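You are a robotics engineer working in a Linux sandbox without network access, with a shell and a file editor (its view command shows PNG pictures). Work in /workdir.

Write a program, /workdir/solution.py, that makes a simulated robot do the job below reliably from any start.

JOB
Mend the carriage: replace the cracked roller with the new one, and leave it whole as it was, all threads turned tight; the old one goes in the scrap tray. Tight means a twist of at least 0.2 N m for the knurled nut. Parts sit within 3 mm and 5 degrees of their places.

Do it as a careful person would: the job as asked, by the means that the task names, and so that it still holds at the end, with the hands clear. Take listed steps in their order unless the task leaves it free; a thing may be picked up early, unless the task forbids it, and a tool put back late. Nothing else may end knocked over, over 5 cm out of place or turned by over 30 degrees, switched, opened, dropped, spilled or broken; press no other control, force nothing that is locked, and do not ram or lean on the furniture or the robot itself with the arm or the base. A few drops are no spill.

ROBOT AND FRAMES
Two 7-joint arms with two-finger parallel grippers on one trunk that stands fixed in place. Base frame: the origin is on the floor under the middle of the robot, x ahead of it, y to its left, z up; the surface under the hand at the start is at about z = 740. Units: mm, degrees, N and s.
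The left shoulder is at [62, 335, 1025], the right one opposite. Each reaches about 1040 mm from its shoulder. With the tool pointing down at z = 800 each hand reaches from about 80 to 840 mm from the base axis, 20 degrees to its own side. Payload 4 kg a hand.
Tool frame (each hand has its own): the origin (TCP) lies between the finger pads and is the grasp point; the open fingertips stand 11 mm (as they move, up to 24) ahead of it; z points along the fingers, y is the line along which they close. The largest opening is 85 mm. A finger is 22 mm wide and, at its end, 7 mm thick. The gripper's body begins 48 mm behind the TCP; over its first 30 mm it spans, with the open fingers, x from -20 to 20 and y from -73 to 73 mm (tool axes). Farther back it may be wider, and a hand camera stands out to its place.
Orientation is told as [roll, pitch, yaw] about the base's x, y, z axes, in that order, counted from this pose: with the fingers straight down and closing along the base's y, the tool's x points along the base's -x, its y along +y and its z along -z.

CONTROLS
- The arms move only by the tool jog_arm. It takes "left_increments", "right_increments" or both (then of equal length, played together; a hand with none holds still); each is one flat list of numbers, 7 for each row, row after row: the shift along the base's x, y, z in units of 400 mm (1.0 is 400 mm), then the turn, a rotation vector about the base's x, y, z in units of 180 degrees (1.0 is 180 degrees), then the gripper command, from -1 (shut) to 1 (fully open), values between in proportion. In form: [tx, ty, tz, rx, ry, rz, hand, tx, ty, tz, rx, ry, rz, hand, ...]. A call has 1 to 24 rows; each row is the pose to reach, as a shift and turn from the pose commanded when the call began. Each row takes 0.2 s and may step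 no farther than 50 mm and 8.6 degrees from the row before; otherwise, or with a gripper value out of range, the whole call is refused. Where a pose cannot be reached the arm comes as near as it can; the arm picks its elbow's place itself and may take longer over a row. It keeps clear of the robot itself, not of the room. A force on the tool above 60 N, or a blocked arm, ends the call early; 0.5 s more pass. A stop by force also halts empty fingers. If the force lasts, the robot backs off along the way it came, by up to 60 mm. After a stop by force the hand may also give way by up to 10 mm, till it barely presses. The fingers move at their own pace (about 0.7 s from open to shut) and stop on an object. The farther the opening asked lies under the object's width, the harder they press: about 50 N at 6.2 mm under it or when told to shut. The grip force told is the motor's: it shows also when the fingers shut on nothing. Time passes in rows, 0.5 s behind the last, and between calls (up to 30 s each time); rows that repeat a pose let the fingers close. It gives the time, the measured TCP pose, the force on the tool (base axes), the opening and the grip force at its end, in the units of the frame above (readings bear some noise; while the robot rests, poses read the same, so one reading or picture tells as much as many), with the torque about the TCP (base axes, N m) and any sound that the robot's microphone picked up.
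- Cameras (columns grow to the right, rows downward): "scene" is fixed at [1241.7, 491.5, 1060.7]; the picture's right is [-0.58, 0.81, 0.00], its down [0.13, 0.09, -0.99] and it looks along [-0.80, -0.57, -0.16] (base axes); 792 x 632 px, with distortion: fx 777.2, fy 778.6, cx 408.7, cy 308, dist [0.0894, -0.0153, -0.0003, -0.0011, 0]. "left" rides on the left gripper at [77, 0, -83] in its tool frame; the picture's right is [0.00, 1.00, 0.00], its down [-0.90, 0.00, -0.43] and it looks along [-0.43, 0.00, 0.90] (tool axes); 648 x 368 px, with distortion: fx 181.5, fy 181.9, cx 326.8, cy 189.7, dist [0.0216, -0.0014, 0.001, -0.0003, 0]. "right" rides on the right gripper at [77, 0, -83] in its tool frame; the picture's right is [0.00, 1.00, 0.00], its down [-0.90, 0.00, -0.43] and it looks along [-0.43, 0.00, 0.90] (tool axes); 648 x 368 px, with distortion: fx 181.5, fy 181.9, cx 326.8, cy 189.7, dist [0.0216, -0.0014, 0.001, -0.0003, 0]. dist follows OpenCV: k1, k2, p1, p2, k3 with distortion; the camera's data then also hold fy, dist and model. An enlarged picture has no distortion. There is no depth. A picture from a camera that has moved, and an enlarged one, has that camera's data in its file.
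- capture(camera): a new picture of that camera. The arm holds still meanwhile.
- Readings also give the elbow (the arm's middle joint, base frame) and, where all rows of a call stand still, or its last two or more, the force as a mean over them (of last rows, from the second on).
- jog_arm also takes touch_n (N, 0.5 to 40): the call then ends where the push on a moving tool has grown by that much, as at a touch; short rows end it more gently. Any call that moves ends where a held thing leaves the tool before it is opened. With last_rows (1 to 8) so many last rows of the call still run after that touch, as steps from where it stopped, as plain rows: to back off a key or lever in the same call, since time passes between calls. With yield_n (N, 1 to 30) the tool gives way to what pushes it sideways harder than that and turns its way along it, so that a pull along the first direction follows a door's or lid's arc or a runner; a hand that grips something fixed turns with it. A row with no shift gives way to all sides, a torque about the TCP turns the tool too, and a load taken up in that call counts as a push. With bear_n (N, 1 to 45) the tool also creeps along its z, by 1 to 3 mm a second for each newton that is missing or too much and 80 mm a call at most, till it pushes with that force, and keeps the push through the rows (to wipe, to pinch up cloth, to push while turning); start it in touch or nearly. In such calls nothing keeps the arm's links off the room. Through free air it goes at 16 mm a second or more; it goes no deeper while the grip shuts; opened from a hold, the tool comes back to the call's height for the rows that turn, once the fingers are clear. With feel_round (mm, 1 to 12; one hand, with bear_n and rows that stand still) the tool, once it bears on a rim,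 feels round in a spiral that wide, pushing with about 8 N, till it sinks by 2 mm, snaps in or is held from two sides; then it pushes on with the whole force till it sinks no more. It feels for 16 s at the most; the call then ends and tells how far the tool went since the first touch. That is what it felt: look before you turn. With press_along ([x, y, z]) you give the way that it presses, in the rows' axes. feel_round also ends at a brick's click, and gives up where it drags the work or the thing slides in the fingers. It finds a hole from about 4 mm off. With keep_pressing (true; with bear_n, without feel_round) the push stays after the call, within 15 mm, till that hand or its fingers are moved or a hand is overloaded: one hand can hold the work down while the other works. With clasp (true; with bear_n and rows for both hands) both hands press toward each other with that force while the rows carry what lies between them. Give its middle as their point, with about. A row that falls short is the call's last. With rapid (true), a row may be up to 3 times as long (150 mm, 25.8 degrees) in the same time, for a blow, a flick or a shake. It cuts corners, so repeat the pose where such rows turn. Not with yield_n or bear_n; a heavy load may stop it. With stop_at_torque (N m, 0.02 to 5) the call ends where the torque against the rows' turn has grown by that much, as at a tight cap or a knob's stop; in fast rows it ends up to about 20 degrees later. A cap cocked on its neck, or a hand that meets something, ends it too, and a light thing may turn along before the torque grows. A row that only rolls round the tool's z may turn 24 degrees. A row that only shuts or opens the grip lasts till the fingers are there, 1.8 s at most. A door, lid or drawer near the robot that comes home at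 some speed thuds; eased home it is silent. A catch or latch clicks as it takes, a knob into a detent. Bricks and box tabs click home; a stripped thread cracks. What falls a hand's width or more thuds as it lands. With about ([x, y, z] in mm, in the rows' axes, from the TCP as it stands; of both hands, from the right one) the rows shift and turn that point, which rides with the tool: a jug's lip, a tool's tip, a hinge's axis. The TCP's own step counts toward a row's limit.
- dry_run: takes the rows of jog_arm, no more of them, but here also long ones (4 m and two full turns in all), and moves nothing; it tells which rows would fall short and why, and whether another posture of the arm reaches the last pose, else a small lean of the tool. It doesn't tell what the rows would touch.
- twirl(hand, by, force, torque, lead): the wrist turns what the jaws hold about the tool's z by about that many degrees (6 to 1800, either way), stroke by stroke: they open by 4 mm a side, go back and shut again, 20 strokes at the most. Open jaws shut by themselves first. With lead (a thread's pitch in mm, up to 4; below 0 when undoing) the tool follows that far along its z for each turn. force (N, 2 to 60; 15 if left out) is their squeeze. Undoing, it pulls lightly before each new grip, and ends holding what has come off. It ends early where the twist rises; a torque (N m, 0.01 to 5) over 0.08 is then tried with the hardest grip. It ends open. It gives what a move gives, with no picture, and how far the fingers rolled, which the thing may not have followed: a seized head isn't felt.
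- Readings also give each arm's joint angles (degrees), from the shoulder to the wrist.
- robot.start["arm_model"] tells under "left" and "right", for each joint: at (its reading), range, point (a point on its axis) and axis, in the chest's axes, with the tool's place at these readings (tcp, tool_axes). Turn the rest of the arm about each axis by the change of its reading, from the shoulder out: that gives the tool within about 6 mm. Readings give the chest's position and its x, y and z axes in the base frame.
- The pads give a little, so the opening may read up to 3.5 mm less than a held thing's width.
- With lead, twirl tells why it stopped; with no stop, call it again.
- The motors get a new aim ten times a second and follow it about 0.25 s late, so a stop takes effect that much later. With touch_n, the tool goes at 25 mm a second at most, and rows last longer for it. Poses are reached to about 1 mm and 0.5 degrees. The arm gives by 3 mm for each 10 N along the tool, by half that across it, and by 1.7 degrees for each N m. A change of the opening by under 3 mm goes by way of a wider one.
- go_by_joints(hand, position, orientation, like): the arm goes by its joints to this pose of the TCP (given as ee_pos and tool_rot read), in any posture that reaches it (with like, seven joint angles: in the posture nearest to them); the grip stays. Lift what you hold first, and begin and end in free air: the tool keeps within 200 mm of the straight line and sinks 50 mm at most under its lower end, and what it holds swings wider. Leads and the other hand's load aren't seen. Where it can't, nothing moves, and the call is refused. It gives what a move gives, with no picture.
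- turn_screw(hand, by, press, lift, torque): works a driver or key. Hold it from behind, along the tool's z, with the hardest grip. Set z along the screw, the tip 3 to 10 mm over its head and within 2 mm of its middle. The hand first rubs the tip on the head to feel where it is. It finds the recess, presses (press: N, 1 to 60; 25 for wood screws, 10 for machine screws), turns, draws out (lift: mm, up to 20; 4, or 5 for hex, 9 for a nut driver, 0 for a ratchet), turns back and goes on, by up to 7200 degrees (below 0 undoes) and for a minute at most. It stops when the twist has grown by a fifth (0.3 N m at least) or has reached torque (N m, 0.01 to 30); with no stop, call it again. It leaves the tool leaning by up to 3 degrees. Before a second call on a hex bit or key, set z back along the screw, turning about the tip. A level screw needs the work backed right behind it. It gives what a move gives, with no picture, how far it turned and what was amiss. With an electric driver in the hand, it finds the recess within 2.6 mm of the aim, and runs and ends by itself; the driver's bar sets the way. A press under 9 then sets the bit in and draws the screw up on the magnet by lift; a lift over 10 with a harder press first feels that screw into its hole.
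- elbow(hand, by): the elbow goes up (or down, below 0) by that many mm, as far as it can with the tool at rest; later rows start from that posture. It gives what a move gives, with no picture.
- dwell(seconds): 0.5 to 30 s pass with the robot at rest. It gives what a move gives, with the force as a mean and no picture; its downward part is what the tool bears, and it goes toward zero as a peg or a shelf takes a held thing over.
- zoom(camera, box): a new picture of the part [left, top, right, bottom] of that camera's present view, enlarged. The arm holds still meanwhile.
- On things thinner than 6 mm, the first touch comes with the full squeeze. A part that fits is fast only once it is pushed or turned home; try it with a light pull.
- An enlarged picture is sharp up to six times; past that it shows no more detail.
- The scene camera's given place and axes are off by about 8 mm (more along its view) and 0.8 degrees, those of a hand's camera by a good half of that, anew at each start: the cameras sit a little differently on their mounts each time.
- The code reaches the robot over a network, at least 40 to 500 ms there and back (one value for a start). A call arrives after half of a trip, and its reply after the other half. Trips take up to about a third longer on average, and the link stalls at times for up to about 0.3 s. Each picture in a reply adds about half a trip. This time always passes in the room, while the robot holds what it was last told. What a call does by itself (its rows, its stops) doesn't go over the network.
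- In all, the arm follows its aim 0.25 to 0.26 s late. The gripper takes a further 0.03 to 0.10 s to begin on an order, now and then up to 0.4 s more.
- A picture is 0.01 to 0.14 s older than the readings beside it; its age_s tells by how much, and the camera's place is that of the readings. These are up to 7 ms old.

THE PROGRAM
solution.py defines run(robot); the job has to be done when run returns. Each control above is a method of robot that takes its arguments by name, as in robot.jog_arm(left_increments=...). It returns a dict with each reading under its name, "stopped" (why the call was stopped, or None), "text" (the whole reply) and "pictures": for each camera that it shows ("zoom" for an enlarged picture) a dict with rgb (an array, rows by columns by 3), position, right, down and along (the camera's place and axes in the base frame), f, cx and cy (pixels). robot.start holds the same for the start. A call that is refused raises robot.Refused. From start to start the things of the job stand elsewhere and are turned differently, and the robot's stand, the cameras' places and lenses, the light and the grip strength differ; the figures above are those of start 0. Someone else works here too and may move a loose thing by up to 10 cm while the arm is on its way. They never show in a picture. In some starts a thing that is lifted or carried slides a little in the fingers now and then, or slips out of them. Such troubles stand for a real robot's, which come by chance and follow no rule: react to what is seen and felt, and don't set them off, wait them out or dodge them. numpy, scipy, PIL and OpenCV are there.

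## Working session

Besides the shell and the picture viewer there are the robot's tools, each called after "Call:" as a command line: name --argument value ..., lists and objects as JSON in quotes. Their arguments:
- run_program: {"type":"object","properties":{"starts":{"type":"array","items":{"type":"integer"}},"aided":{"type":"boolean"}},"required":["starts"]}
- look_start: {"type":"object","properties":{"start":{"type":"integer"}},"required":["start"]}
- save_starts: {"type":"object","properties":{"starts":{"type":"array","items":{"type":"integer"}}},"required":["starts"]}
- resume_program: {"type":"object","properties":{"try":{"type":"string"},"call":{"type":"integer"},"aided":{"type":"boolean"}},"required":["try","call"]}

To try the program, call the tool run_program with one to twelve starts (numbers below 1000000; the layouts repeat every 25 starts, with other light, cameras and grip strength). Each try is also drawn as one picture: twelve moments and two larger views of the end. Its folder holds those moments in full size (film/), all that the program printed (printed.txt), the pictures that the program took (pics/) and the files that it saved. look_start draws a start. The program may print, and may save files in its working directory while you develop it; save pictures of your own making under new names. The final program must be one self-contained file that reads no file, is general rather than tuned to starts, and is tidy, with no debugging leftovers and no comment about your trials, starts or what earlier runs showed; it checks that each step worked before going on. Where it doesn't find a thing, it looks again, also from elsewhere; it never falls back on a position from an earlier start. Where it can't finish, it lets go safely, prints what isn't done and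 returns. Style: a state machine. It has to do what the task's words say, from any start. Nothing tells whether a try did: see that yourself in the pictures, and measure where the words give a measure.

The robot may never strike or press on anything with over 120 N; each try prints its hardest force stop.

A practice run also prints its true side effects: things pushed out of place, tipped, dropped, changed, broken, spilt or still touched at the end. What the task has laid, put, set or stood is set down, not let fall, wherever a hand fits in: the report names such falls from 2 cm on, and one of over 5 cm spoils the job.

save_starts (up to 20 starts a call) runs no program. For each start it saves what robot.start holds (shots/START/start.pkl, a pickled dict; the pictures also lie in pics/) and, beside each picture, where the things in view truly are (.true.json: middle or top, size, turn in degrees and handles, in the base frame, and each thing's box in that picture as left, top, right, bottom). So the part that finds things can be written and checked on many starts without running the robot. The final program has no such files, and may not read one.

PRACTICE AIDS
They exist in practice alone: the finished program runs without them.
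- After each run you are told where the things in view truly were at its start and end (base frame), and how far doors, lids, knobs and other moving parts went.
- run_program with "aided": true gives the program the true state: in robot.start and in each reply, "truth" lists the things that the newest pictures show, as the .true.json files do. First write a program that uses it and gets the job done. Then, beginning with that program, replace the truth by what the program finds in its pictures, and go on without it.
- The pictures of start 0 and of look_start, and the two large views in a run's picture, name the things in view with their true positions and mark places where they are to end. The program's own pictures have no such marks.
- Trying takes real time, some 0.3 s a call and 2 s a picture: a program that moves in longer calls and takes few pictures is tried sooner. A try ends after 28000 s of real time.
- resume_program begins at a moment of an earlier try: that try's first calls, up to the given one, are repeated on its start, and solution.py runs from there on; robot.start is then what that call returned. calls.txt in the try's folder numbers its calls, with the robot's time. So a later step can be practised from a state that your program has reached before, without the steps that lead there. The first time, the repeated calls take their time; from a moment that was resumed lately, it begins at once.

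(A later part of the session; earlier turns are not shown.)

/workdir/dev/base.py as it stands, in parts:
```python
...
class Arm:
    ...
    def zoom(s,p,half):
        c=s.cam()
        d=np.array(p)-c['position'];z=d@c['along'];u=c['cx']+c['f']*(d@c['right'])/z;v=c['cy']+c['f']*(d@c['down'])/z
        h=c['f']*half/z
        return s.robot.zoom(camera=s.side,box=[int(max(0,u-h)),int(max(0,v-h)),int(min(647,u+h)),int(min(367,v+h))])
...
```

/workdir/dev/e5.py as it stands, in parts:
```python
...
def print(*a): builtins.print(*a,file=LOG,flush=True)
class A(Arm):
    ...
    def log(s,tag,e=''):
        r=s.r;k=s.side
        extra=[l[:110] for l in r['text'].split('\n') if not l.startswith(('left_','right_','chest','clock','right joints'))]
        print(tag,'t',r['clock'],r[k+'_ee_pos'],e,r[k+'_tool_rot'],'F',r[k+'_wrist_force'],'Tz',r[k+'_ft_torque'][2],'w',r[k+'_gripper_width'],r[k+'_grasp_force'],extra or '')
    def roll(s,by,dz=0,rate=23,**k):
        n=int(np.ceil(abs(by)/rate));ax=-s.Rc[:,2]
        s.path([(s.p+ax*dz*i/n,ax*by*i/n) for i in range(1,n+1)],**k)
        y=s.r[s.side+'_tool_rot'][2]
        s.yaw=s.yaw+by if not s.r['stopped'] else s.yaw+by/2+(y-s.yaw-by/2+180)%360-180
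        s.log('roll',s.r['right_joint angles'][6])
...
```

```bash
cd /workdir; python3 - <<'E'
import pickle,cv2,numpy as np
S=pickle.load(open('runs/006_start0/log.pkl','rb'))
print([(i,s['tag']) for i,s in enumerate(S)])
idx=[0,3,4,6,7,8,9,10,11,12,13,14,23,26,29,32]
ims=[]
for i in idx:
    im=cv2.resize(S[i]['pic']['rgb'],(486,279),interpolation=cv2.INTER_AREA);cv2.putText(im,f"{i} {S[i]['tag']}",(3,14),0,.5,(255,0,255));ims.append(im)
cv2.imwrite('/tmp/a.png',np.vstack([np.hstack(ims[k:k+4]) for k in range(0,16,4)])[...,::-1])
E
cd runs/006*/pics; python3 -c "
from PIL import Image
import glob
print([f for f in sorted(glob.glob('*zoom.png')) if Image.open(f).width>700])"
```

```text
[(0, 'table knurled nut'), (1, 'table knurled nut'), (2, 'grip belt clamp'), (3, 'held belt clamp'), (4, 'table belt clamp'), (5, 'grip carriage cover'), (6, 'held carriage cover'), (7, 'table carriage cover'), (8, 'bare'), (9, 'grip brass collar'), (10, 'held brass collar'), (11, 'table brass collar'), (12, 'grip cracked roller'), (13, 'held cracked roller'), (14, 'table cracked roller'), (15, 'grip cracked roller'), (16, 'held cracked roller'), (17, 'over cracked roller'), (18, 'grip brass collar'), (19, 'held brass collar'), (20, 'over brass collar'), (21, 'grip carriage cover'), (22, 'held carriage cover'), (23, 'over carriage cover'), (24, 'grip belt clamp'), (25, 'held belt clamp'), (26, 'over belt clamp'), (27, 'grip knurled nut'), (28, 'held knurled nut'), (29, 'over knurled nut'), (30, 'grip thread cap'), (31, 'held thread cap'), (32, 'over thread cap')]
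['171_zoom.png', '215_zoom.png', '230_zoom.png', '246_zoom.png', '262_zoom.png', '279_zoom.png', '315_zoom.png', '318_zoom.png', '333_zoom.png', '339_zoom.png']
```

View /tmp/a.png

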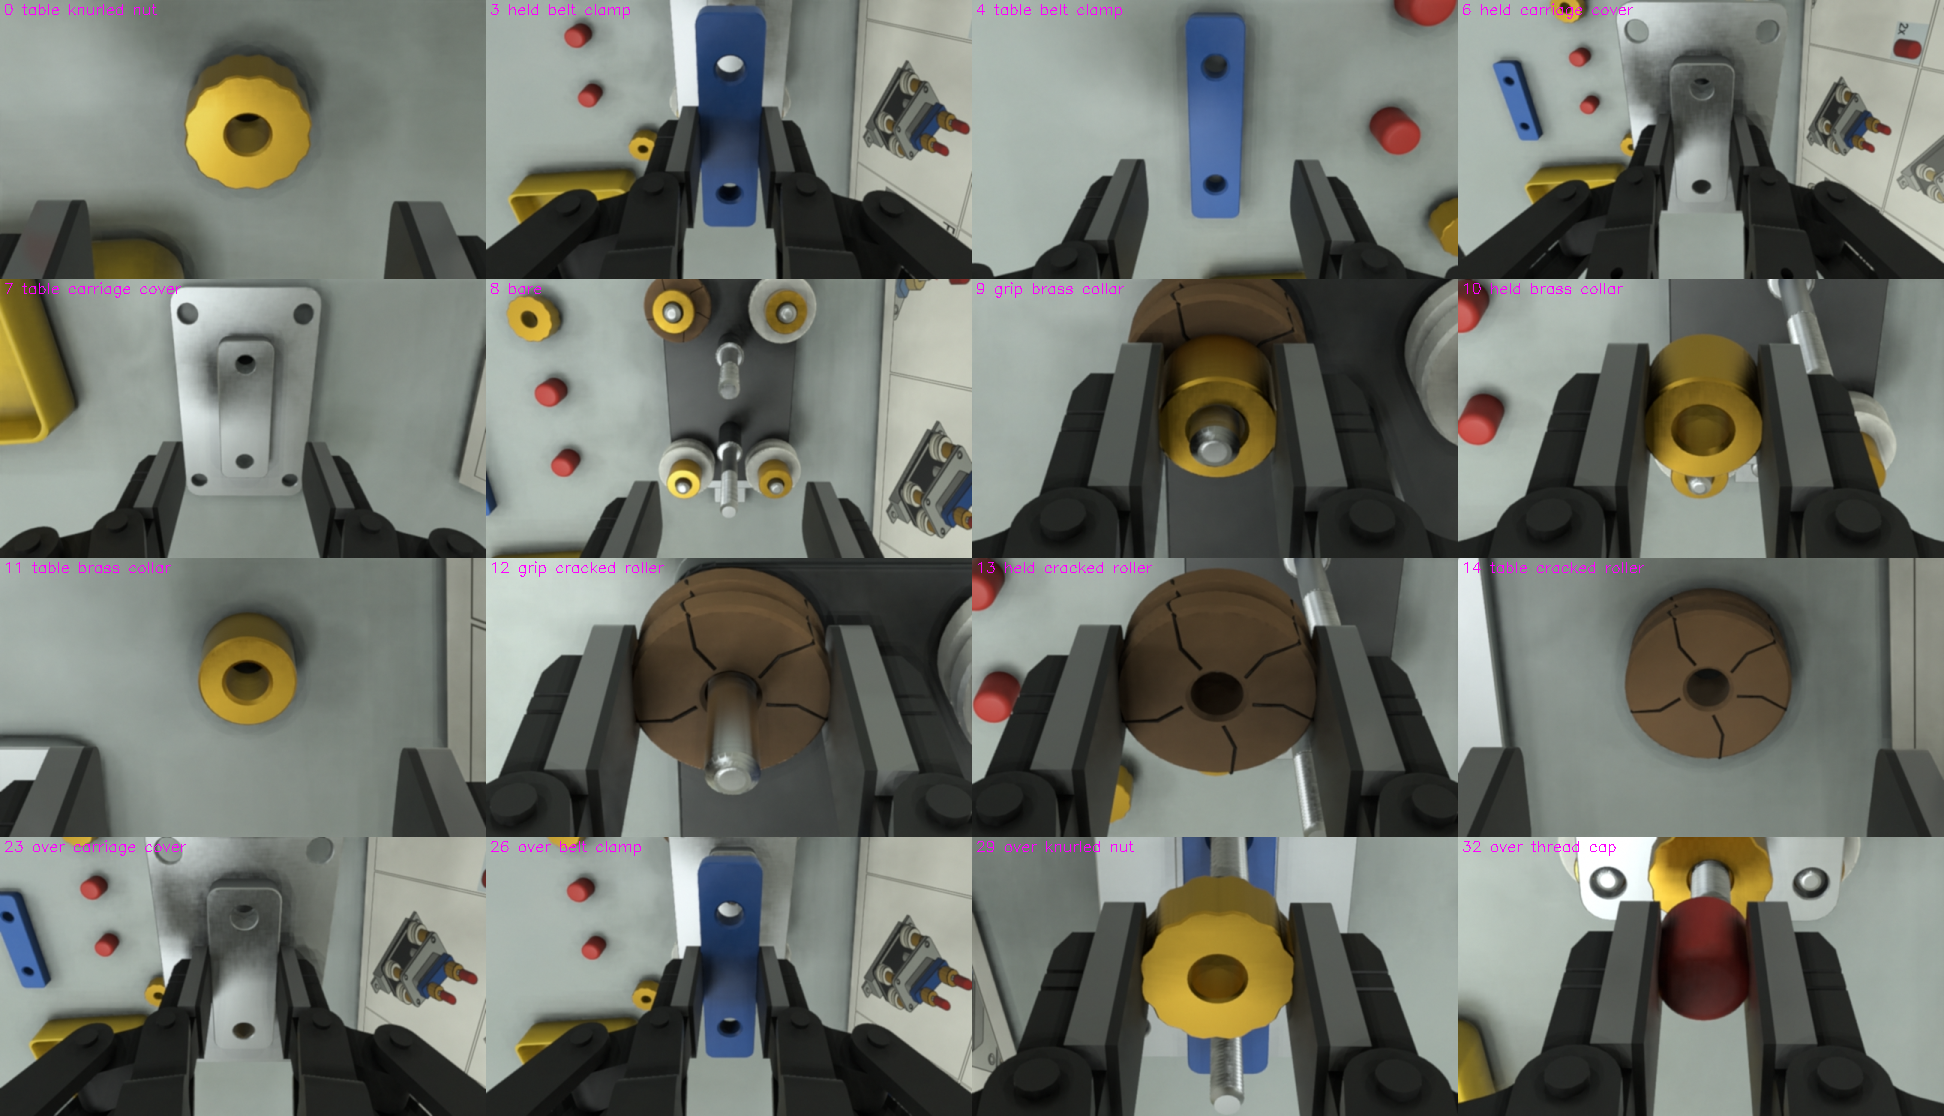

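```bash
cd /workdir
cat > dev/v1.py <<'E'
import numpy as np,cv2,pickle,sys
from scipy.spatial.transform import Rotation as Rot
from scipy.optimize import least_squares
def cam(p,x):
    R=np.column_stack([p['right'],p['down'],p['along']]);return p['position']+R@x[:3],R@Rot.from_rotvec(x[3:6],degrees=True).as_matrix()
def proj(p,x,P):
    o,R=cam(p,x);q=(np.array(P)-o)@R;return q[...,:2]/q[...,2:]*p['f']+[p['cx'],p['cy']]
a=np.linspace(0,2*np.pi,64,endpoint=False)
def capcloud(fr=3): return np.array([[r*np.cos(t),r*np.sin(t),z] for r,z in [(8,0)]+[(8-fr+fr*np.cos(b),16-fr+fr*np.sin(b)) for b in np.linspace(0,np.pi/2,7)] for t in a])
CL=capcloud()
def cen(p,x,P):
    m=cv2.moments(cv2.convexHull(proj(p,x,CL+P).astype('f4')));return np.array([m['m10'],m['m01']])/m['m00'],m['m00']
if __name__=='__main__':
  out={}
  for s in (0,1,2,4,8,9):
    L=[l for l in pickle.load(open(f'runs/005_start{s}/log.pkl','rb')) if l['tag']=='calib']
    caps=np.array([t['centre'] for t in L[0]['truth'] if t['name']=='thread cap'])-[0,0,8]
    obs=[]
    for l in L:
        p=l['pic'];im=cv2.GaussianBlur(p['rgb'].astype('f4'),(0,0),1);r,g,b=im.transpose(2,0,1)
        m=((r>1.6*g+5)&(g-b<.3*(r-b))).astype('u1');m=cv2.morphologyEx(m,cv2.MORPH_OPEN,np.ones((5,5)))
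        n,lab,st,c=cv2.connectedComponentsWithStats(m)
        for k in range(2):
            u,A=cen(p,np.zeros(6),caps[k]);ok=[i for i in range(1,n) if st[i,4]>.5*A]
            i=min(ok,key=lambda i:np.linalg.norm(c[i]-u));obs.append((p,k,c[i],st[i,4]))
    def res(x):
        return np.r_[np.concatenate([(cen(p,x,[*x[6+2*k:8+2*k],x[10]])[0]-u)/p['f']*150 for p,k,u,A in obs]),x[:3]/50,x[3:6]/5]
    x=least_squares(res,np.r_[np.zeros(6),caps[0,:2],caps[1,:2],844],jac=lambda x:np.array([(res(x+e*.05)-res(x-e*.05))/.1 for e in np.eye(11)]).T).x
    print(s,x[:6].round(2),(x[6:]-np.r_[caps[0,:2],caps[1,:2],844]).round(2),res(x)[:-6].std().round(3),np.round([A/cen(p,x,[*x[6+2*k:8+2*k],x[10]])[1] for p,k,u,A in obs],2))
    out[s]=x
  pickle.dump(out,open('dev/calib.pkl','wb'))
E
python3 dev/v1.py
```

```text
0 [-1.2   3.31  4.93 -0.07  0.55 -0.32] [ 0.29  0.24  0.01  0.09 -1.41] 0.066 [0.94 0.96 0.97 0.97 0.93 0.94 0.97 0.94 0.96 0.97 0.96 0.95]
1 [ 4.55 -0.72 -5.04 -0.45  0.05  0.03] [-0.21  0.28 -0.46  0.49 -1.62] 0.077 [0.94 0.96 0.95 0.95 0.93 0.93 0.95 0.94 0.96 0.96 0.95 0.95]
2 [-0.72 -3.76 -4.56 -0.36  0.05  0.01] [ 0.13 -0.25  0.13 -0.07 -1.38] 0.109 [0.94 0.95 0.95 0.94 0.93 0.92 0.93 0.92 0.97 0.98 0.94 0.93]
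4 [-0.28 -3.71  1.63  0.04 -0.17 -0.09] [ 0.09  0.    0.04  0.14 -0.62] 0.122 [0.94 0.97 0.96 0.95 0.93 0.93 0.94 0.93 0.97 0.97 0.94 0.94]
8 [-3.28  1.04  1.38 -0.13 -0.02 -0.39] [ 0.01  0.32 -0.08  0.27 -1.07] 0.082 [0.95 0.97 0.97 0.96 0.94 0.94 0.96 0.95 0.96 0.95 0.96 0.95]
9 [-0.39 -6.1   1.67 -0.12  0.02  0.72] [ 0.28 -0.11  0.16 -0.16 -1.81] 0.106 [0.95 0.97 0.97 0.96 0.94 0.95 0.96 0.96 0.98 0.99 0.96 0.95]
```

```bash
cd /workdir; cat > dev/v2.py <<'E'
from v1 import *
x=pickle.load(open('dev/calib.pkl','rb'))[0]
S=pickle.load(open('runs/006_start0/log.pkl','rb'))
def ortho(p,c,z,hx,hy,res):
    X,Y=np.meshgrid(np.arange(-hx,hx,res),np.arange(-hy,hy,res));u=proj(p,x,np.dstack([X+c[0],Y+c[1],X*0+z])).astype('f4')
    im=cv2.remap(p['rgb'],u[...,0],u[...,1],cv2.INTER_CUBIC)
    for g in range(-100,101,5):
        for h in range(-100,101,5): cv2.circle(im,(int((g+hx)/res),int((h+hy)/res)),1 if g%10 or h%10 else 2,(255,0,255) if g and h else (0,255,0),-1)
    return im
a=ortho(S[7]['pic'],(400,-110),743,65,39,.2);b=ortho(S[7]['pic'],(400,-110),755,43.3,26,.1333)[:390,:650];c=ortho(S[4]['pic'],(560,85),749,52,31.2,.16)[:390,:650]
d=[ortho(S[i]['pic'],c,z,19.5,19.5,.1)[:390,:390] for i,c,z in((0,(510,-30),755),(11,(481,-180),753),(14,(420,-191),753))]
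e=[cv2.resize(cv2.imread(f'runs/006_start0/pics/{n}_zoom.png')[...,::-1][:,80:712],(390,390),interpolation=cv2.INTER_AREA) for n in(171,215)]
cv2.imwrite('/tmp/a.png',np.vstack([np.hstack([a,b,c]),np.hstack(d+e)])[...,::-1])
E
python3 dev/v2.py
```

```text
(no output)
```

View /tmp/a.png

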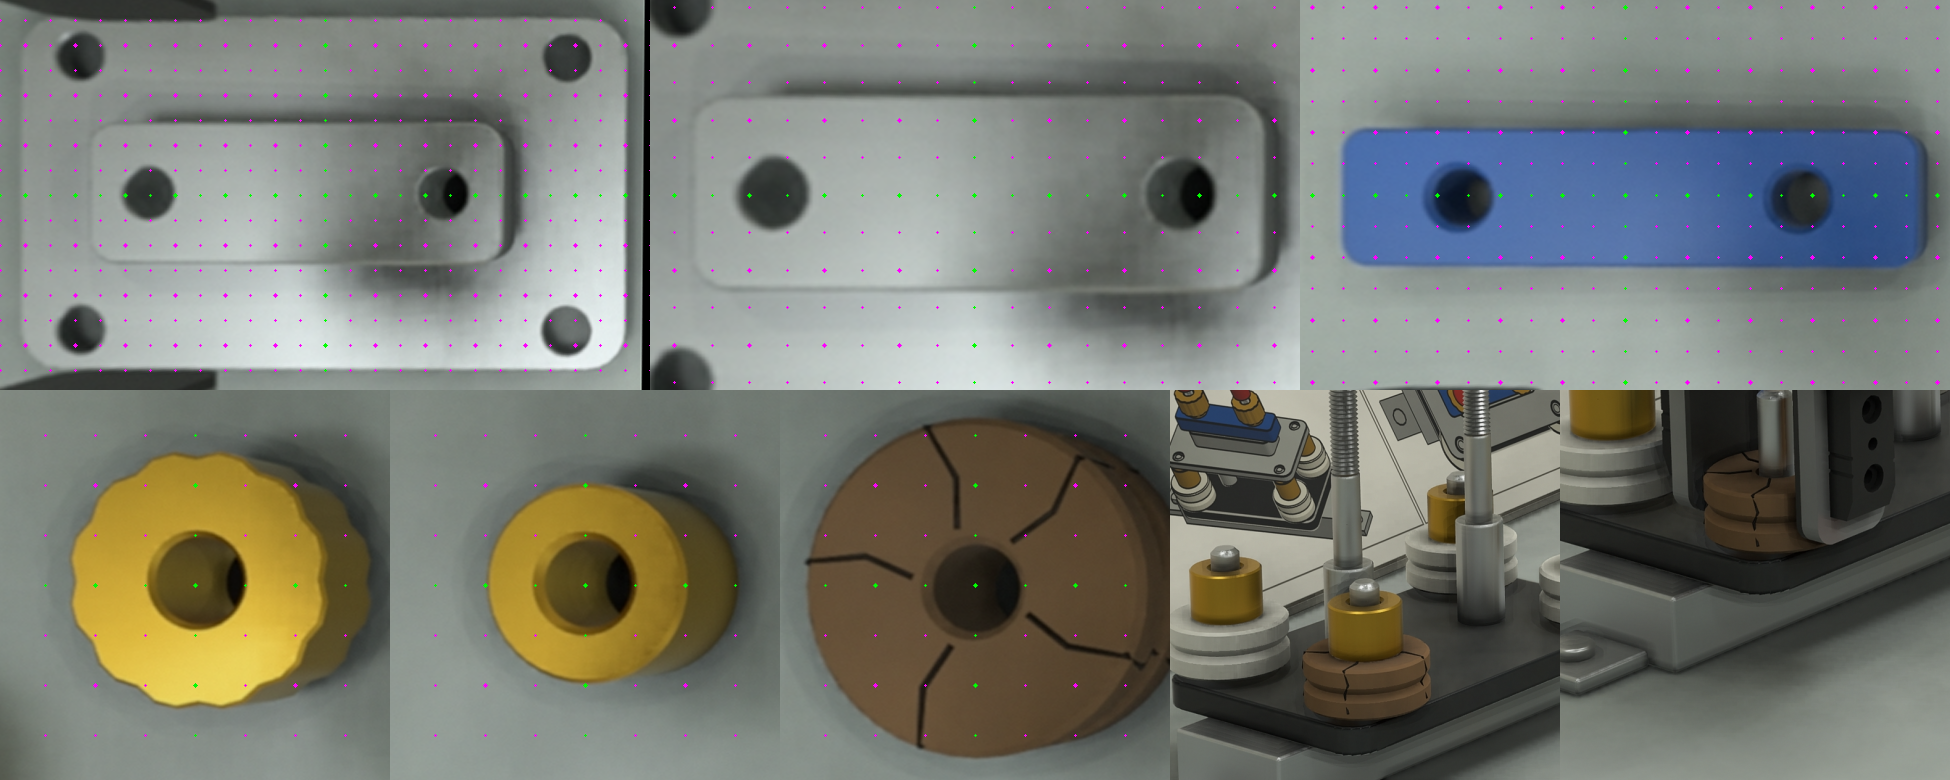

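```bash
mkdir -p /workdir/src; cd /workdir; cat > src/10_parts.py <<'E'
"""Mend the carriage: take it apart, swap the cracked roller and rebuild it.

The right hand does the work and its camera does the looking. Lengths are in
mm, angles in degrees. A pose is a 4 x 4 matrix; a part's own frame has its
origin in the middle of its underside, z up and x along its length.
"""
from dataclasses import dataclass
from enum import Enum, auto
from itertools import combinations, product

import cv2
import numpy as np
from scipy.optimize import least_squares
from scipy.spatial.transform import Rotation

TABLE_Z = 740.0
STUD_X = 27.0                  # studs and pins, from the carriage's middle
PIN_X, PIN_Y = 48.0, 27.0
STUD_TOP, PIN_TOP = 113.0, 63.0    # over the table
THREAD_PITCH = 1.25
NUT_TORQUE = 0.4               # N m, twice what counts as tight
UP = np.array([0.0, 0.0, 1.0])


class Setback(Exception):
    """A step did not work; it may be tried again."""


# ---------------------------------------------------------------- geometry

def turn(axis, degrees):
    """The rotation matrix about a unit axis."""
    return Rotation.from_rotvec(np.multiply(axis, degrees), degrees=True).as_matrix()


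def rotation_vector(matrix):
    return Rotation.from_matrix(matrix).as_rotvec(degrees=True)


def make_pose(position, axes=np.eye(3)):
    pose = np.eye(4)
    pose[:3, :3], pose[:3, 3] = axes, position
    return pose


def shifted(pose, shift):
    return make_pose(pose[:3, 3] + shift, pose[:3, :3])


def at_height(pose, z):
    return shifted(pose, UP * (z - pose[2, 3]))


def transform(pose, points):
    return np.asarray(points, float) @ pose[:3, :3].T + pose[:3, 3]


def bearing(vector):
    return np.degrees(np.arctan2(vector[1], vector[0]))


def wrapped(angle, period=360.0):
    return (angle + period / 2) % period - period / 2


def lean(pose):
    """The angle between a part's axis and the vertical."""
    return np.degrees(np.arccos(np.clip(pose[2, 2], -1, 1)))


def apart(pose, other):
    """The level distance between two poses."""
    return np.linalg.norm(pose[:2, 3] - other[:2, 3])


def circle(radius, z, x=0.0, y=0.0, flutes=0):
    angle = np.linspace(0, 2 * np.pi, 112, endpoint=False)
    radius = radius - 0.7 * np.abs(np.sin(flutes * angle / 2))
    return np.column_stack([x + radius * np.cos(angle), y + radius * np.sin(angle),
                            np.full(len(angle), float(z))])


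def oblong(length, width, corner, z):
    points = circle(corner, z) @ turn(UP, 1)
    return points + np.sign(points) * [length / 2 - corner, width / 2 - corner, 0]


def along_loop(loop, spacing):
    """Evenly spaced points on a closed line, and its direction at each."""
    steps = np.roll(loop, -1, axis=0) - loop
    lengths = np.linalg.norm(steps, axis=1) + 1e-9
    ends = np.cumsum(lengths)
    at = np.arange(spacing / 2, ends[-1], spacing)
    index = np.searchsorted(ends, at)
    directions = steps[index] / lengths[index, None]
    return loop[index] + directions * (at - (ends - lengths)[index])[:, None], directions


# ------------------------------------------------------------------- parts

def is_red(r, g, b):
    return (r > 1.6 * g + 5) & (g - b < 0.3 * (r - b))


def is_yellow(r, g, b):
    return (r > 1.6 * b + 10) & (g - b > 0.5 * (r - b)) & (g < 1.05 * r)


def is_brown(r, g, b):
    return (r > 1.25 * b + 5) & (np.abs(g - b - 0.4 * (r - b)) < 0.22 * (r - b)) & (b > 0.3 * r)


def is_blue(r, g, b):
    return (b > 1.5 * r + 5) & (b > 1.15 * g)


def is_grey(r, g, b):
    return np.minimum(np.minimum(r, g), b) > 0.7 * np.maximum(np.maximum(r, g), b)


@dataclass(frozen=True, eq=False)
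class Kind:
    """What a sort of part looks like and how it is held."""
    name: str
    colour: object      # test on the red, green and blue of pixels
    body: np.ndarray    # points whose convex hull gives the silhouette
    rims: tuple         # sharp edges that show from above
    width: float        # between the fingers
    tip_z: float        # fingertips over the underside, when held
    seat_z: float       # underside over the table, when built in
    symmetry: float     # the turn after which it looks the same; 0 if round

    @property
    def height(self):
        return self.body[:, 2].max()

    @property
    def radius(self):
        return np.linalg.norm(self.body[:, :2], axis=1).max()

    @property
    def middle(self):
        return UP * self.height / 2

    @property
    def is_long(self):
        return self.symmetry == 180


def ring_kind(name, colour, radius, seat_z):
    return Kind(name, colour, np.vstack([circle(radius, 0.4), circle(radius, 14)]),
                (circle(radius - 0.15, 13.9), circle(5.2, 14), circle(4.4, 13.2)),
                width=2 * radius, tip_z=2.5, seat_z=seat_z, symmetry=0)


CORNERS = [(PIN_X * i, PIN_Y * j) for i, j in product((-1, 1), repeat=2)]
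CAP = Kind("thread cap", is_red,
           np.vstack([circle(8, 0.4)] + [circle(5 + 3 * np.cos(a), 13 + 3 * np.sin(a))
                                         for a in np.linspace(0, np.pi / 2, 6)]),
           (), width=16, tip_z=2.5, seat_z=104, symmetry=0)
NUT = Kind("knurled nut", is_yellow, np.vstack([circle(9, 0), circle(12.6, 4), circle(12.6, 16)]),
           (circle(13, 16, flutes=14), circle(4.9, 16)),
           width=26, tip_z=3, seat_z=82, symmetry=360 / 14)
CLAMP = Kind("belt clamp", is_blue, np.vstack([oblong(92, 22, 4, 0.4), oblong(92, 22, 4, 10)]),
             (oblong(92, 22, 4, 9.7),
              *(circle(r, z, x) for x in (-STUD_X, STUD_X) for r, z in ((5.6, 10), (4.8, 9.2)))),
             width=22, tip_z=2, seat_z=72, symmetry=180)
COVER = Kind("cover", is_grey,
             np.vstack([oblong(120, 70, 8, 0), oblong(120, 70, 8, 4), oblong(76, 26, 5, 16)]),
             (oblong(120, 70, 8, 4), oblong(76, 26, 5, 15.7),
              *(circle(4.8, 16, x) for x in (-STUD_X, STUD_X)),
              *(circle(4.8, 4, x, y) for x, y in CORNERS)),
             width=26, tip_z=6.5, seat_z=56, symmetry=180)
COLLAR = ring_kind("brass collar", is_yellow, 10, seat_z=42)
NEW_ROLLER = ring_kind("new roller", is_grey, 17, seat_z=28)
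OLD_ROLLER = ring_kind("cracked roller", is_brown, 17, seat_z=28)
TRAY = Kind("scrap tray", is_yellow, np.vstack([oblong(110, 85, 10, 0), oblong(110, 85, 10, 28)]),
            (oblong(110, 85, 10, 28), oblong(104, 79, 7, 28)),
            width=85, tip_z=0, seat_z=0, symmetry=180)
TRAY_FLOOR = 4.0


def tip_ahead(opening):
    """How far the fingertips stand ahead of the TCP; they swing on an arc."""
    return -32.6 + 57 * np.sqrt(1 - ((opening - 10) / 115) ** 2)


def hand_blocks(opening):
    """The gripper as convex blocks: the corners of each, in the tool's frame."""
    tip, half = tip_ahead(opening), opening / 2

    def block(x, outline):
        return np.array([(i, y, z) for i in x for y, z in outline], float)

    finger = block((-11, 11), [(half, tip), (half + 7, tip), (half + 14, tip - 8),
                               (half + 17, tip - 38), (half, tip - 38)])
    link = block((-19, 19), [(half + 1, tip - 40), (half + 30, tip - 40), (half / 2 + 52, -55),
                             (half / 2 + 52, -72), (10, -60)])
    palm = np.vstack([block((-20, 20), [(-38, -48), (38, -48)]),
                      block((-38, 38), [(-42, -80), (42, -80)])])
    return [finger, finger * [1, -1, 1], link, link * [1, -1, 1], palm]


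E
cat > src/20_vision.py <<'E'
# ------------------------------------------------------------------ vision

def camera_pose(picture):
    axes = np.column_stack([picture["right"], picture["down"], picture["along"]])
    return make_pose(picture["position"], Rotation.from_matrix(axes).as_matrix())


def sample(image, pixels):
    """Read an image at a table of pixel positions; zero outside it."""
    return cv2.remap(image, pixels.astype(np.float32), None, cv2.INTER_LINEAR)


def disc(radius):
    return cv2.getStructuringElement(cv2.MORPH_ELLIPSE, (2 * int(radius) + 1,) * 2)


def blobs(mask):
    """The pixel positions of each connected patch, largest first."""
    count, labels, stats, _ = cv2.connectedComponentsWithStats(mask.astype(np.uint8))
    order = sorted(range(1, count), key=lambda i: -stats[i, cv2.CC_STAT_AREA])
    return [np.argwhere(labels == i)[:, ::-1] for i in order[:60]]


class View:
    """A picture without distortion, and where it was taken from."""

    def __init__(self, picture, correction=np.eye(4)):
        self.stated = camera_pose(picture)
        self.pose = self.stated @ correction
        self.f, self.centre = picture["f"], np.array([picture["cx"], picture["cy"]])
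        self.rgb = np.ascontiguousarray(picture["rgb"], np.uint8)
        if "dist" in picture:
            ideal = np.array([[self.f, 0, picture["cx"]], [0, self.f, picture["cy"]], [0, 0, 1]])
            lens = ideal.copy()
            lens[1, 1] = picture["fy"]
            self.rgb = cv2.undistort(self.rgb, lens, np.array(picture["dist"], float), None, ideal)
        self.clear = np.zeros(self.rgb.shape[:2], np.float32)
        self.clear[3:-3, 3:-3] = 1

    def project(self, points):
        local = (np.asarray(points) - self.pose[:3, 3]) @ self.pose[:3, :3]
        return self.f * local[..., :2] / np.maximum(local[..., 2:], 1) + self.centre

    def on_level(self, pixels, z):
        """Where the rays through these pixels meet the level z."""
        flat = (np.asarray(pixels, float) - self.centre) / self.f
        rays = flat @ self.pose[:3, :2].T + self.pose[:3, 2]
        return self.pose[:3, 3] + rays * (z - self.pose[2, 3]) / np.minimum(rays[..., 2:], -1e-3)

    def scale(self, point):
        """Pixels for each mm at this point."""
        return self.f / max((point - self.pose[:3, 3]) @ self.pose[:3, 2], 1)

    def silhouette(self, points):
        hull = cv2.convexHull(np.clip(self.project(points), -2e4, 2e4).astype(np.float32))
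        mask = np.zeros(self.clear.shape, np.uint8)
        return cv2.fillConvexPoly(mask, np.round(hull).astype(np.int32), 1)

    def mask_hand(self, tool, opening):
        margin = disc(0.6 * self.scale(tool[:3, 3]) + 1)
        for block in hand_blocks(opening):
            self.clear[cv2.dilate(self.silhouette(transform(tool, block)), margin) > 0] = 0

    def coloured(self, colour):
        smooth = cv2.GaussianBlur(self.rgb.astype(np.float32), (0, 0), 0.8)
        return colour(*smooth.transpose(2, 0, 1)) & (self.clear > 0)

    def lab(self, blur):
        smooth = cv2.GaussianBlur(self.rgb.astype(np.float32) / 255, (0, 0), blur)
        return cv2.cvtColor(smooth, cv2.COLOR_RGB2Lab)

    def edges(self, blur):
        """The colour gradient's tensor (xx, xy, yy) and the clear mask, as one image."""
        lab = self.lab(blur)
        across, down = (cv2.Sobel(lab, cv2.CV_32F, *way) * blur / 3.2 for way in ((1, 0), (0, 1)))
        return np.dstack([(across * across).sum(2), (across * down).sum(2),
                          (down * down).sum(2), self.clear]).astype(np.float32)

    def colour_share(self, kind, pose):
        """How much of what shows of a part at this pose has the part's colour."""
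        area = (self.silhouette(transform(pose, kind.body)) > 0) & (self.clear > 0)
        return (self.coloured(kind.colour) & area).sum() / max(area.sum(), 1)


def outline(kind, pose, view):
    """Points and directions, in the part's frame, of the edges that a view shows."""
    spacing = np.sqrt(kind.radius) / 4
    pixels = view.project(transform(pose, kind.body)).astype(np.float32)
    hull = kind.body[cv2.convexHull(pixels, returnPoints=False).ravel()]
    points, directions = along_loop(hull, spacing)
    eye = transform(np.linalg.inv(pose), view.pose[:3, 3])
    if not kind.rims or eye[2] < kind.height + 15:
        return points, directions
    low = points[:, 2] < kind.rims[0][0, 2] - 1
    lines = [(points[low], directions[low])] + [along_loop(rim, spacing) for rim in kind.rims]
    return tuple(np.vstack(column) for column in zip(*lines))


def edge_strength(view, edges, points, directions, axes, positions):
    """For many poses, the colour step across each outline point, and if it shows."""
    places = points @ axes.transpose(0, 2, 1) + positions[:, None]
    pixels = view.project(places)
    way = view.project(places + 0.1 * directions @ axes.transpose(0, 2, 1)) - pixels
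    u, v = np.moveaxis(way / (np.linalg.norm(way, axis=-1, keepdims=True) + 1e-9), -1, 0)
    xx, xy, yy, shows = np.moveaxis(sample(edges, pixels), -1, 0)
    across = np.maximum(xx * v * v - 2 * xy * u * v + yy * u * u, 0)
    along = np.maximum(xx + yy - across, 0)
    return np.maximum(np.sqrt(across) - np.sqrt(along), 0) * shows, shows


def fit_pose(view, kind, guess, span, frame=np.eye(3)):
    """Lay a part's outline on the picture's edges.

    span bounds the search round the guess: shifts along the frame's three axes,
    tilts about its x and y, and the spin about the part's own axis. Returns the
    pose and the share of the outline that lies on an edge.
    """
    random = np.random.default_rng(0)
    span = np.array(span, float)
    middle = transform(guess, kind.middle)
    scale = view.scale(middle)
    unit = np.array([1, 1, 1, *np.degrees([1.5, 1.5, 1]) / kind.radius])

    def poses(trials):
        tilt = Rotation.from_rotvec(trials[:, 3:5] @ frame.T[:2], degrees=True).as_matrix()
        axes = tilt @ guess[:3, :3] @ turn(UP, trials[:, 5:])
        return axes, middle + trials[:, :3] @ frame.T - axes @ kind.middle

    pose = guess
    trials = np.vstack([np.zeros(6), random.uniform(-span, span, (3000, 6))])
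    for blur in (1.0, 0.5, 0.2):
        edges = view.edges(max(blur * scale, 0.9))
        lines = outline(kind, pose, view)
        for spread in (1.0, 0.5, 0.3, 0.15):
            strength, _ = edge_strength(view, edges, *lines, *poses(trials))
            best = trials[np.argsort(-np.sqrt(strength).sum(1))[:25]]
            first, second, third = best[random.integers(len(best), size=(3, 300))]
            bred = first + (second - third) * random.uniform(0, 1, (300, 1))
            noise = random.normal(size=bred.shape) * np.minimum(unit * blur * spread, span)
            trials = np.vstack([best, np.clip(bred + noise, -span, span)])
        axes, positions = poses(best[:1])
        pose = make_pose(positions[0], axes[0])
    strength, shows = edge_strength(view, edges, *lines, axes, positions)
    return pose, (strength > 2).sum() / max(shows.sum(), 0.4 * shows.size)


E
cat > dev/lib.py <<'E'
import glob,pickle,sys,time
for f in sorted(glob.glob('/workdir/src/[0-9]*.py')): exec(compile(open(f).read(),f,'exec'))
KINDS={'knurled nut':NUT,'belt clamp':CLAMP,'carriage cover':COVER,'brass collar':COLLAR,'cracked roller':OLD_ROLLER,'thread cap':CAP,'roller':NEW_ROLLER,'scrap tray':TRAY}
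def corr(s):
    x=pickle.load(open('/workdir/dev/calib.pkl','rb'))[s];return make_pose(x[:3],turn(x[3:6],1))
def draw(v,kind,pose,txt=''):
    im=(v.rgb*(.6+.4*v.clear[...,None])).astype('u1');im[v.clear==0,2]+=40
    if pose is not None:
        for u in v.project(transform(pose,outline(kind,pose,v)[0])): cv2.circle(im,tuple(np.round(np.clip(u,-999,999)).astype(int)),1,(0,255,0),-1)
    cv2.putText(im,txt,(3,18),0,.65,(255,0,255),2);return im
def mont(ims,cols=4,w=480):
    ims=[cv2.resize(i,(w,int(w*ims[0].shape[0]/ims[0].shape[1])),interpolation=cv2.INTER_AREA) for i in ims]
    while len(ims)%cols: ims.append(ims[0]*0)
    cv2.imwrite('/tmp/a.png',np.vstack([np.hstack(ims[k:k+cols]) for k in range(0,len(ims),cols)])[...,::-1])
np.set_printoptions(suppress=True,linewidth=200,precision=2)
E
cat > dev/v3.py <<'E'
from lib import *
S=pickle.load(open('runs/006_start0/log.pkl','rb'));ims=[];rg=np.random.default_rng(1)
for i,s in enumerate(S):
    if s['tag']=='bare':continue
    what,name=s['tag'].split(' ',1);k=KINDS[name];v=View(s['pic'],corr(0));tool=make_pose(s['pos'],s['R']);v.mask_hand(tool,s['w'])
    t=min([t for t in s['truth'] if t['name']==name],key=lambda t:np.linalg.norm(t['centre']-s['pos']))
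    true=make_pose(t['centre']-k.middle,turn(UP,t['yaw']));t0=time.time()
    if what=='table': p,q=fit_pose(v,k,shifted(true,[3,-4,0]),(10,10,3,0,0,min(k.symmetry/2,15)))
    else:
        g=shifted(true,[3,0,-3]);g[:3,:3]=turn([0,1,0],6)@g[:3,:3]
        p,q=fit_pose(v,k,g,(8,1.5,8,0,15,13 if k is NUT else 0),s['R'])
    print(i,s['tag'],transform(p,k.middle)-t['centre'],'pitch %.1f'%np.degrees(p[0,2]),'q %.2f col %.2f'%(q,v.colour_share(k,p)),transform(np.linalg.inv(tool)@p,k.middle),'%.1fs'%(time.time()-t0))
    if what in('table','held') and i not in(1,13,19,22,25):ims.append(draw(v,k,p,str(i)))
mont(ims)
E
python3 dev/v3.py
```

```text
0 table knurled nut [ 0.84 -0.53  0.33] pitch 0.0 q 0.98 col 0.94 [ 1.81  2.29 67.68] 0.3s
1 table knurled nut [ 0.55 -0.11 -0.02] pitch 0.0 q 0.99 col 0.90 [-1.1  -0.79 70.42] 0.2s
2 grip belt clamp [0.24 0.02 0.43] pitch 0.0 q 0.85 col 0.73 [ 0.77 -0.22 20.27] 0.2s
3 held belt clamp [ 0.1   0.54 -0.99] pitch 0.5 q 0.96 col 0.92 [ 1.22 -0.84 21.39] 0.2s
4 table belt clamp [ 0.85  0.39 -0.36] pitch 0.0 q 1.00 col 0.93 [-0.58 -1.49 65.55] 0.2s
5 grip carriage cover [-0.45  0.4  -0.02] pitch 0.0 q 0.74 col 1.00 [-1.39 -0.3  22.32] 0.3s
6 held carriage cover [-0.27 -0.15 -1.03] pitch -0.0 q 0.82 col 1.00 [-0.91 -0.45 22.63] 0.3s
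7 table carriage cover [ 0.07 -0.35 -0.66] pitch 0.0 q 0.94 col 1.00 [ 0.73  0.15 66.86] 0.3s
9 grip brass collar [-0.45  0.1  -1.01] pitch 2.0 q 0.81 col 0.81 [ 0.15 -0.1  19.71] 0.2s
10 held brass collar [-1.14  0.27 -1.71] pitch -1.4 q 0.92 col 0.96 [-0.18  0.03 20.01] 0.2s
11 table brass collar [ 0.08 -0.2  -0.91] pitch 0.0 q 1.00 col 0.89 [ 1.55 -0.59 66.12] 0.2s
12 grip cracked roller [ -3.06   0.77 -10.76] pitch 20.5 q 0.46 col 0.89 [-2.05 -0.37 32.47] 0.2s
13 held cracked roller [-0.74 -0.17 -1.93] pitch -1.8 q 0.81 col 0.97 [ 0.04 -0.43 23.23] 0.2s
14 table cracked roller [ 0.31  0.25 -0.24] pitch 0.0 q 0.97 col 0.94 [-0.31  1.9  65.43] 0.2s
15 grip cracked roller [-0.59  0.39 -1.37] pitch 1.3 q 0.71 col 0.94 [-0.87 -0.17 21.37] 0.2s
16 held cracked roller [-0.73  0.05 -1.14] pitch -1.9 q 0.88 col 0.96 [-0.8   0.06 21.14] 0.2s
17 over cracked roller [-0.16 -0.14 -1.73] pitch -1.6 q 0.82 col 0.97 [-0.69  0.25 21.12] 0.2s
18 grip brass collar [-2.7   0.02 -3.8 ] pitch -0.5 q 0.83 col 0.98 [-1.4  -0.02 22.5 ] 0.2s
19 held brass collar [-2.11 -0.11 -2.71] pitch -1.6 q 0.82 col 0.98 [-0.51  0.31 21.91] 0.2s
20 over brass collar [-0.56  0.18 -1.38] pitch -1.1 q 0.86 col 0.97 [ 0.78 -0.38 22.58] 0.2s
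21 grip carriage cover [-0.06  0.09 -0.67] pitch -0.4 q 0.85 col 1.00 [-0.74 -0.4  22.77] 0.3s
22 held carriage cover [-0.97  0.85 -1.77] pitch 1.7 q 0.79 col 1.00 [-1.06 -0.47 24.06] 0.3s
23 over carriage cover [0.98 0.39 0.73] pitch 0.2 q 0.78 col 1.00 [ 0.28 -0.16 21.57] 0.3s
24 grip belt clamp [ 0.85 -0.21 -0.22] pitch 0.1 q 0.96 col 0.95 [-0.06 -0.09 20.72] 0.2s
25 held belt clamp [ 0.05  0.1  -0.86] pitch 0.5 q 0.98 col 0.92 [-0.25 -0.   21.86] 0.2s
26 over belt clamp [ 0.08  0.51 -0.32] pitch 0.5 q 0.99 col 0.91 [-0.08  0.06 20.72] 0.2s
27 grip knurled nut [ 0.69  0.43 -0.03] pitch -1.4 q 0.93 col 0.96 [ 1.15 -0.02 21.53] 0.2s
28 held knurled nut [ 0.04  0.14 -1.01] pitch -0.6 q 0.90 col 0.98 [ 0.34 -0.24 22.71] 0.2s
29 over knurled nut [ 8.63  0.09 -9.53] pitch -9.0 q 0.64 col 0.99 [-7.64  0.07 31.6 ] 0.2s
30 grip thread cap [-2.16 -0.28 -2.83] pitch -9.0 q 1.02 col 0.96 [-1.23 -0.04 22.23] 0.1s
31 held thread cap [-2.1   0.48 -3.08] pitch -9.0 q 0.95 col 0.93 [-2.06 -0.29 22.58] 0.1s
32 over thread cap [-1.44 -0.72 -3.4 ] pitch -9.0 q 1.01 col 0.93 [-1.2   0.36 21.9 ] 0.1s
```

View /tmp/a.png

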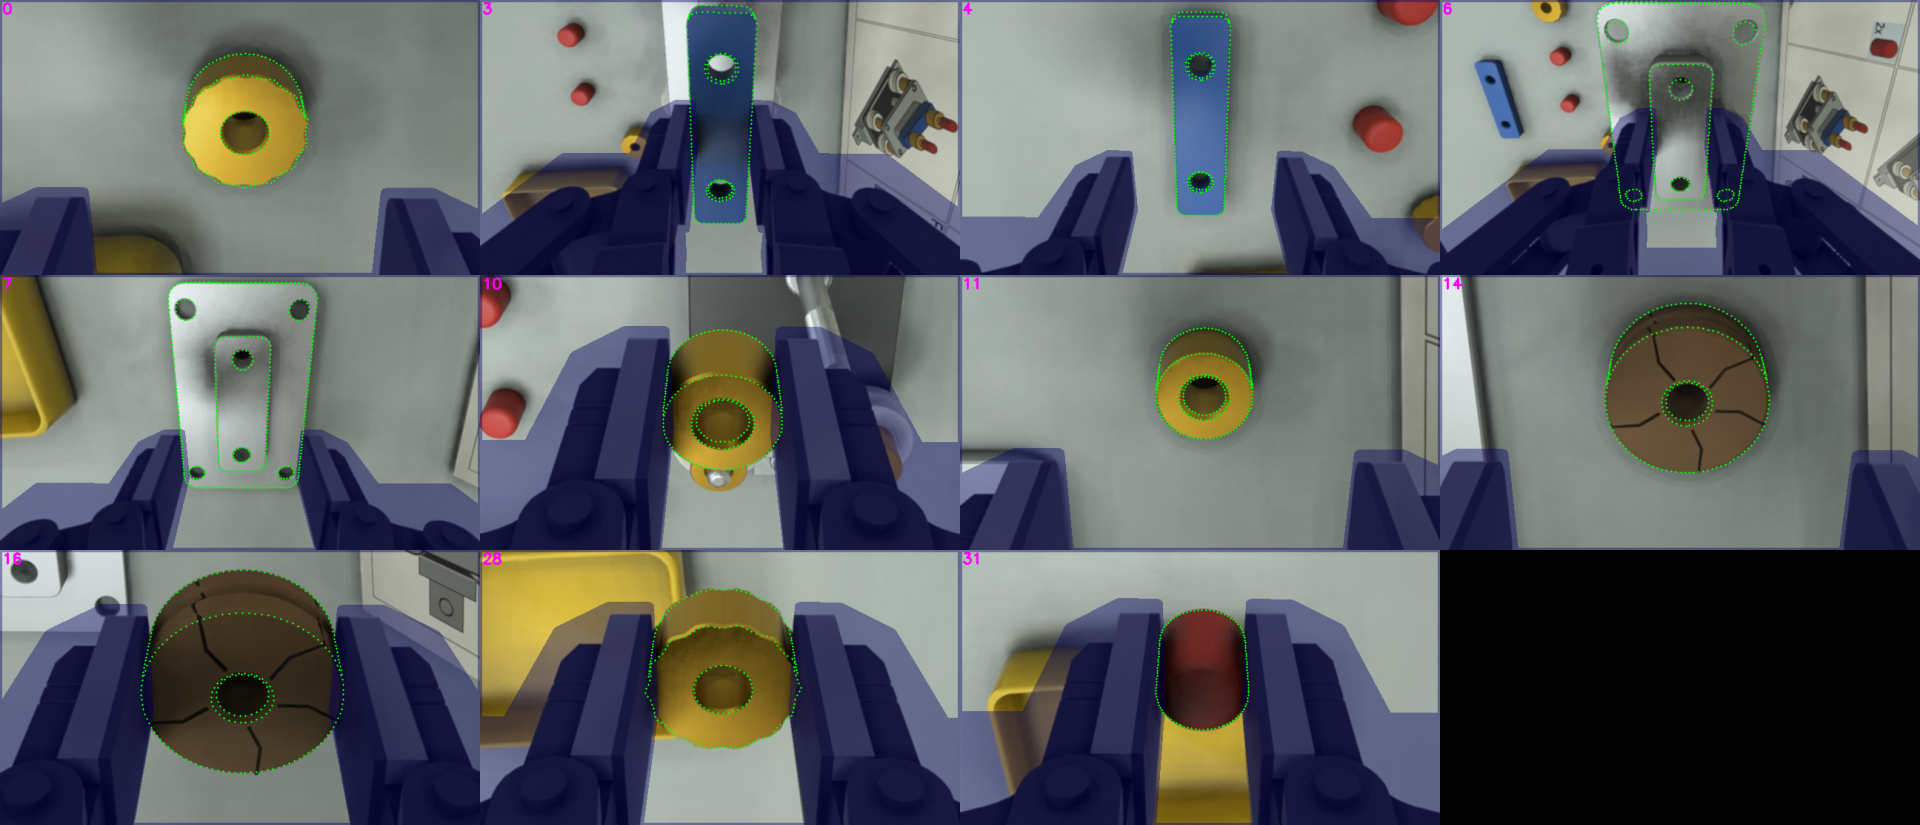

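```bash
cd /workdir; cat > dev/v4.py <<'E'
from lib import *
import dataclasses
def cap(fr,ch,r=8): return dataclasses.replace(CAP,body=np.vstack([circle(r-ch,0),circle(r,ch)]+[circle(r-fr+fr*np.cos(a),16-fr+fr*np.sin(a)) for a in np.linspace(0,np.pi/2,6)]))
for fr,ch in((3,.4),(3.5,.6),(4,.6),(4,1)):
  K=cap(fr,ch);print(fr,ch)
  for s in (0,2,9):
    L=[l for l in pickle.load(open(f'runs/005_start{s}/log.pkl','rb')) if l['tag']=='calib']
    caps=np.array([t['centre'] for t in L[0]['truth'] if t['name']=='thread cap']);obs=[];dep=[]
    for l in L:
        v=View(l['pic'],corr(s));v.mask_hand(make_pose(l['pos'],l['R']),85)
        for k in range(2):
            g=make_pose(caps[k]-[0,0,9]);p,q=fit_pose(v,K,g,(3,3,8,0,0,0),v.pose[:3,:3]);obs.append((v,k,v.project(transform(p,K.middle)),np.linalg.norm(transform(p,K.middle)-v.pose[:3,3])))
    def res(x):
        o=[]
        for v,k,u,d in obs:
            v.pose=v.stated@make_pose(x[:3],turn(x[3:6],1));P=np.array([*x[6+2*k:8+2*k],x[10]]);o+=list((v.project(P)-u)/v.scale(P))
        return np.r_[o,x[:3]/50,x[3:6]/5]
    x=least_squares(res,np.r_[np.zeros(6),caps[0,:2],caps[1,:2],852]).x
    print(s,x[:6],x[6:]-np.r_[caps[0,:2],caps[1,:2],852],res(x)[:-6].std().round(3),np.array([d-np.linalg.norm(v.pose[:3,3]-[*x[6+2*k:8+2*k],x[10]]) for v,k,u,d in obs]).round(1))
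E
python3 dev/v4.py
cat > dev/v5.py <<'E'
from lib import *
ims=[]
for s in (1,4,8):
    L=[l for l in pickle.load(open(f'runs/005_start{s}/log.pkl','rb')) if l['tag'] in('wide','survey')]
    for i in (0,1,4,7):
        l=L[i];v=View(l['pic'],corr(s));v.mask_hand(make_pose(l['pos'],l['R']),85)
        t=[t for t in L[0]['truth'] if t['name']=='scrap tray'][0]
        ims.append(draw(v,TRAY,None))
mont(ims)
E
python3 dev/v5.py
```

```text
3 0.4
0 [-0.88  3.97  5.12  0.07  0.43 -0.32] [ 0.16  0.28  0.12  0.16 -0.65] 0.082 [3.4 1.6 1.3 1.6 3.  3.3 1.  2.4 2.3 2.6 1.7 2.6]
2 [-0.18 -3.03 -4.7  -0.28 -0.13  0.11] [ 0.04 -0.26  0.17  0.07 -0.11] 0.055 [3.4 1.7 3.2 2.8 2.1 3.6 1.6 3.8 2.1 3.  2.7 3.5]
9 [ 0.29 -5.65  1.49 -0.08 -0.21  0.89] [ 0.23 -0.15  0.18  0.02 -0.97] 0.062 [2.3 1.4 1.2 1.3 1.1 2.3 1.2 2.  1.5 1.4 1.6 1.8]
3.5 0.6
0 [-0.92  3.97  5.16  0.07  0.45 -0.32] [ 0.15  0.28  0.13  0.16 -0.52] 0.084 [2.3 0.5 0.3 0.6 2.5 2.5 0.7 1.8 1.3 1.8 0.7 1.8]
2 [ 0.   -3.07 -4.62 -0.28 -0.19  0.14] [ 0.03 -0.27  0.16  0.09 -0.02] 0.056 [2.1 0.9 1.2 1.5 1.5 2.6 1.2 2.8 0.9 2.1 2.  2.5]
9 [ 0.24 -5.79  1.49 -0.11 -0.19  0.88] [ 0.24 -0.15  0.17  0.01 -0.94] 0.064 [ 0.6  0.3  0.  -0.2  0.6  0.9  0.4  1.2 -0.   0.4  0.8  0.6]
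4 0.6
0 [-0.93  3.68  5.11  0.01  0.45 -0.31] [ 0.22  0.27  0.07  0.17 -0.54] 0.083 [ 1.2  0.  -0.8 -0.5  2.   1.5  0.1  0.7  0.7  0.8  0.4  0.8]
2 [-0.1  -3.15 -4.58 -0.29 -0.16  0.12] [ 0.05 -0.27  0.16  0.08  0.11] 0.054 [ 1.   0.1  0.2  0.5  1.3  1.8  0.9  2.  -0.1  1.8  1.6  1.7]
9 [ 0.36 -5.81  1.68 -0.09 -0.23  0.9 ] [ 0.24 -0.17  0.18  0.03 -0.84] 0.058 [-0.1 -0.2 -0.7 -0.8  0.7  0.4  0.2  0.6 -0.7 -0.   0.1 -0.3]
4 1
0 [-0.98  3.83  5.23  0.05  0.47 -0.34] [ 0.16  0.29  0.11  0.15 -0.55] 0.087 [ 0.6 -0.4 -1.2 -0.9  2.4  1.6  0.2  0.1 -0.2  0.7  0.2  0.2]
2 [-0.03 -3.12 -4.54 -0.28 -0.18  0.14] [ 0.06 -0.27  0.17  0.09 -0.02] 0.056 [ 0.8 -0.3 -0.5 -0.2  1.1  1.3  0.7  1.2 -0.5  0.9  1.3  1.2]
9 [ 0.3  -5.9   1.55 -0.12 -0.21  0.89] [ 0.25 -0.16  0.16  0.03 -0.93] 0.063 [-1.2 -0.9 -1.4 -1.6  0.3 -0.4 -0.3 -0.6 -1.5 -1.1 -0.2 -1.3]
```

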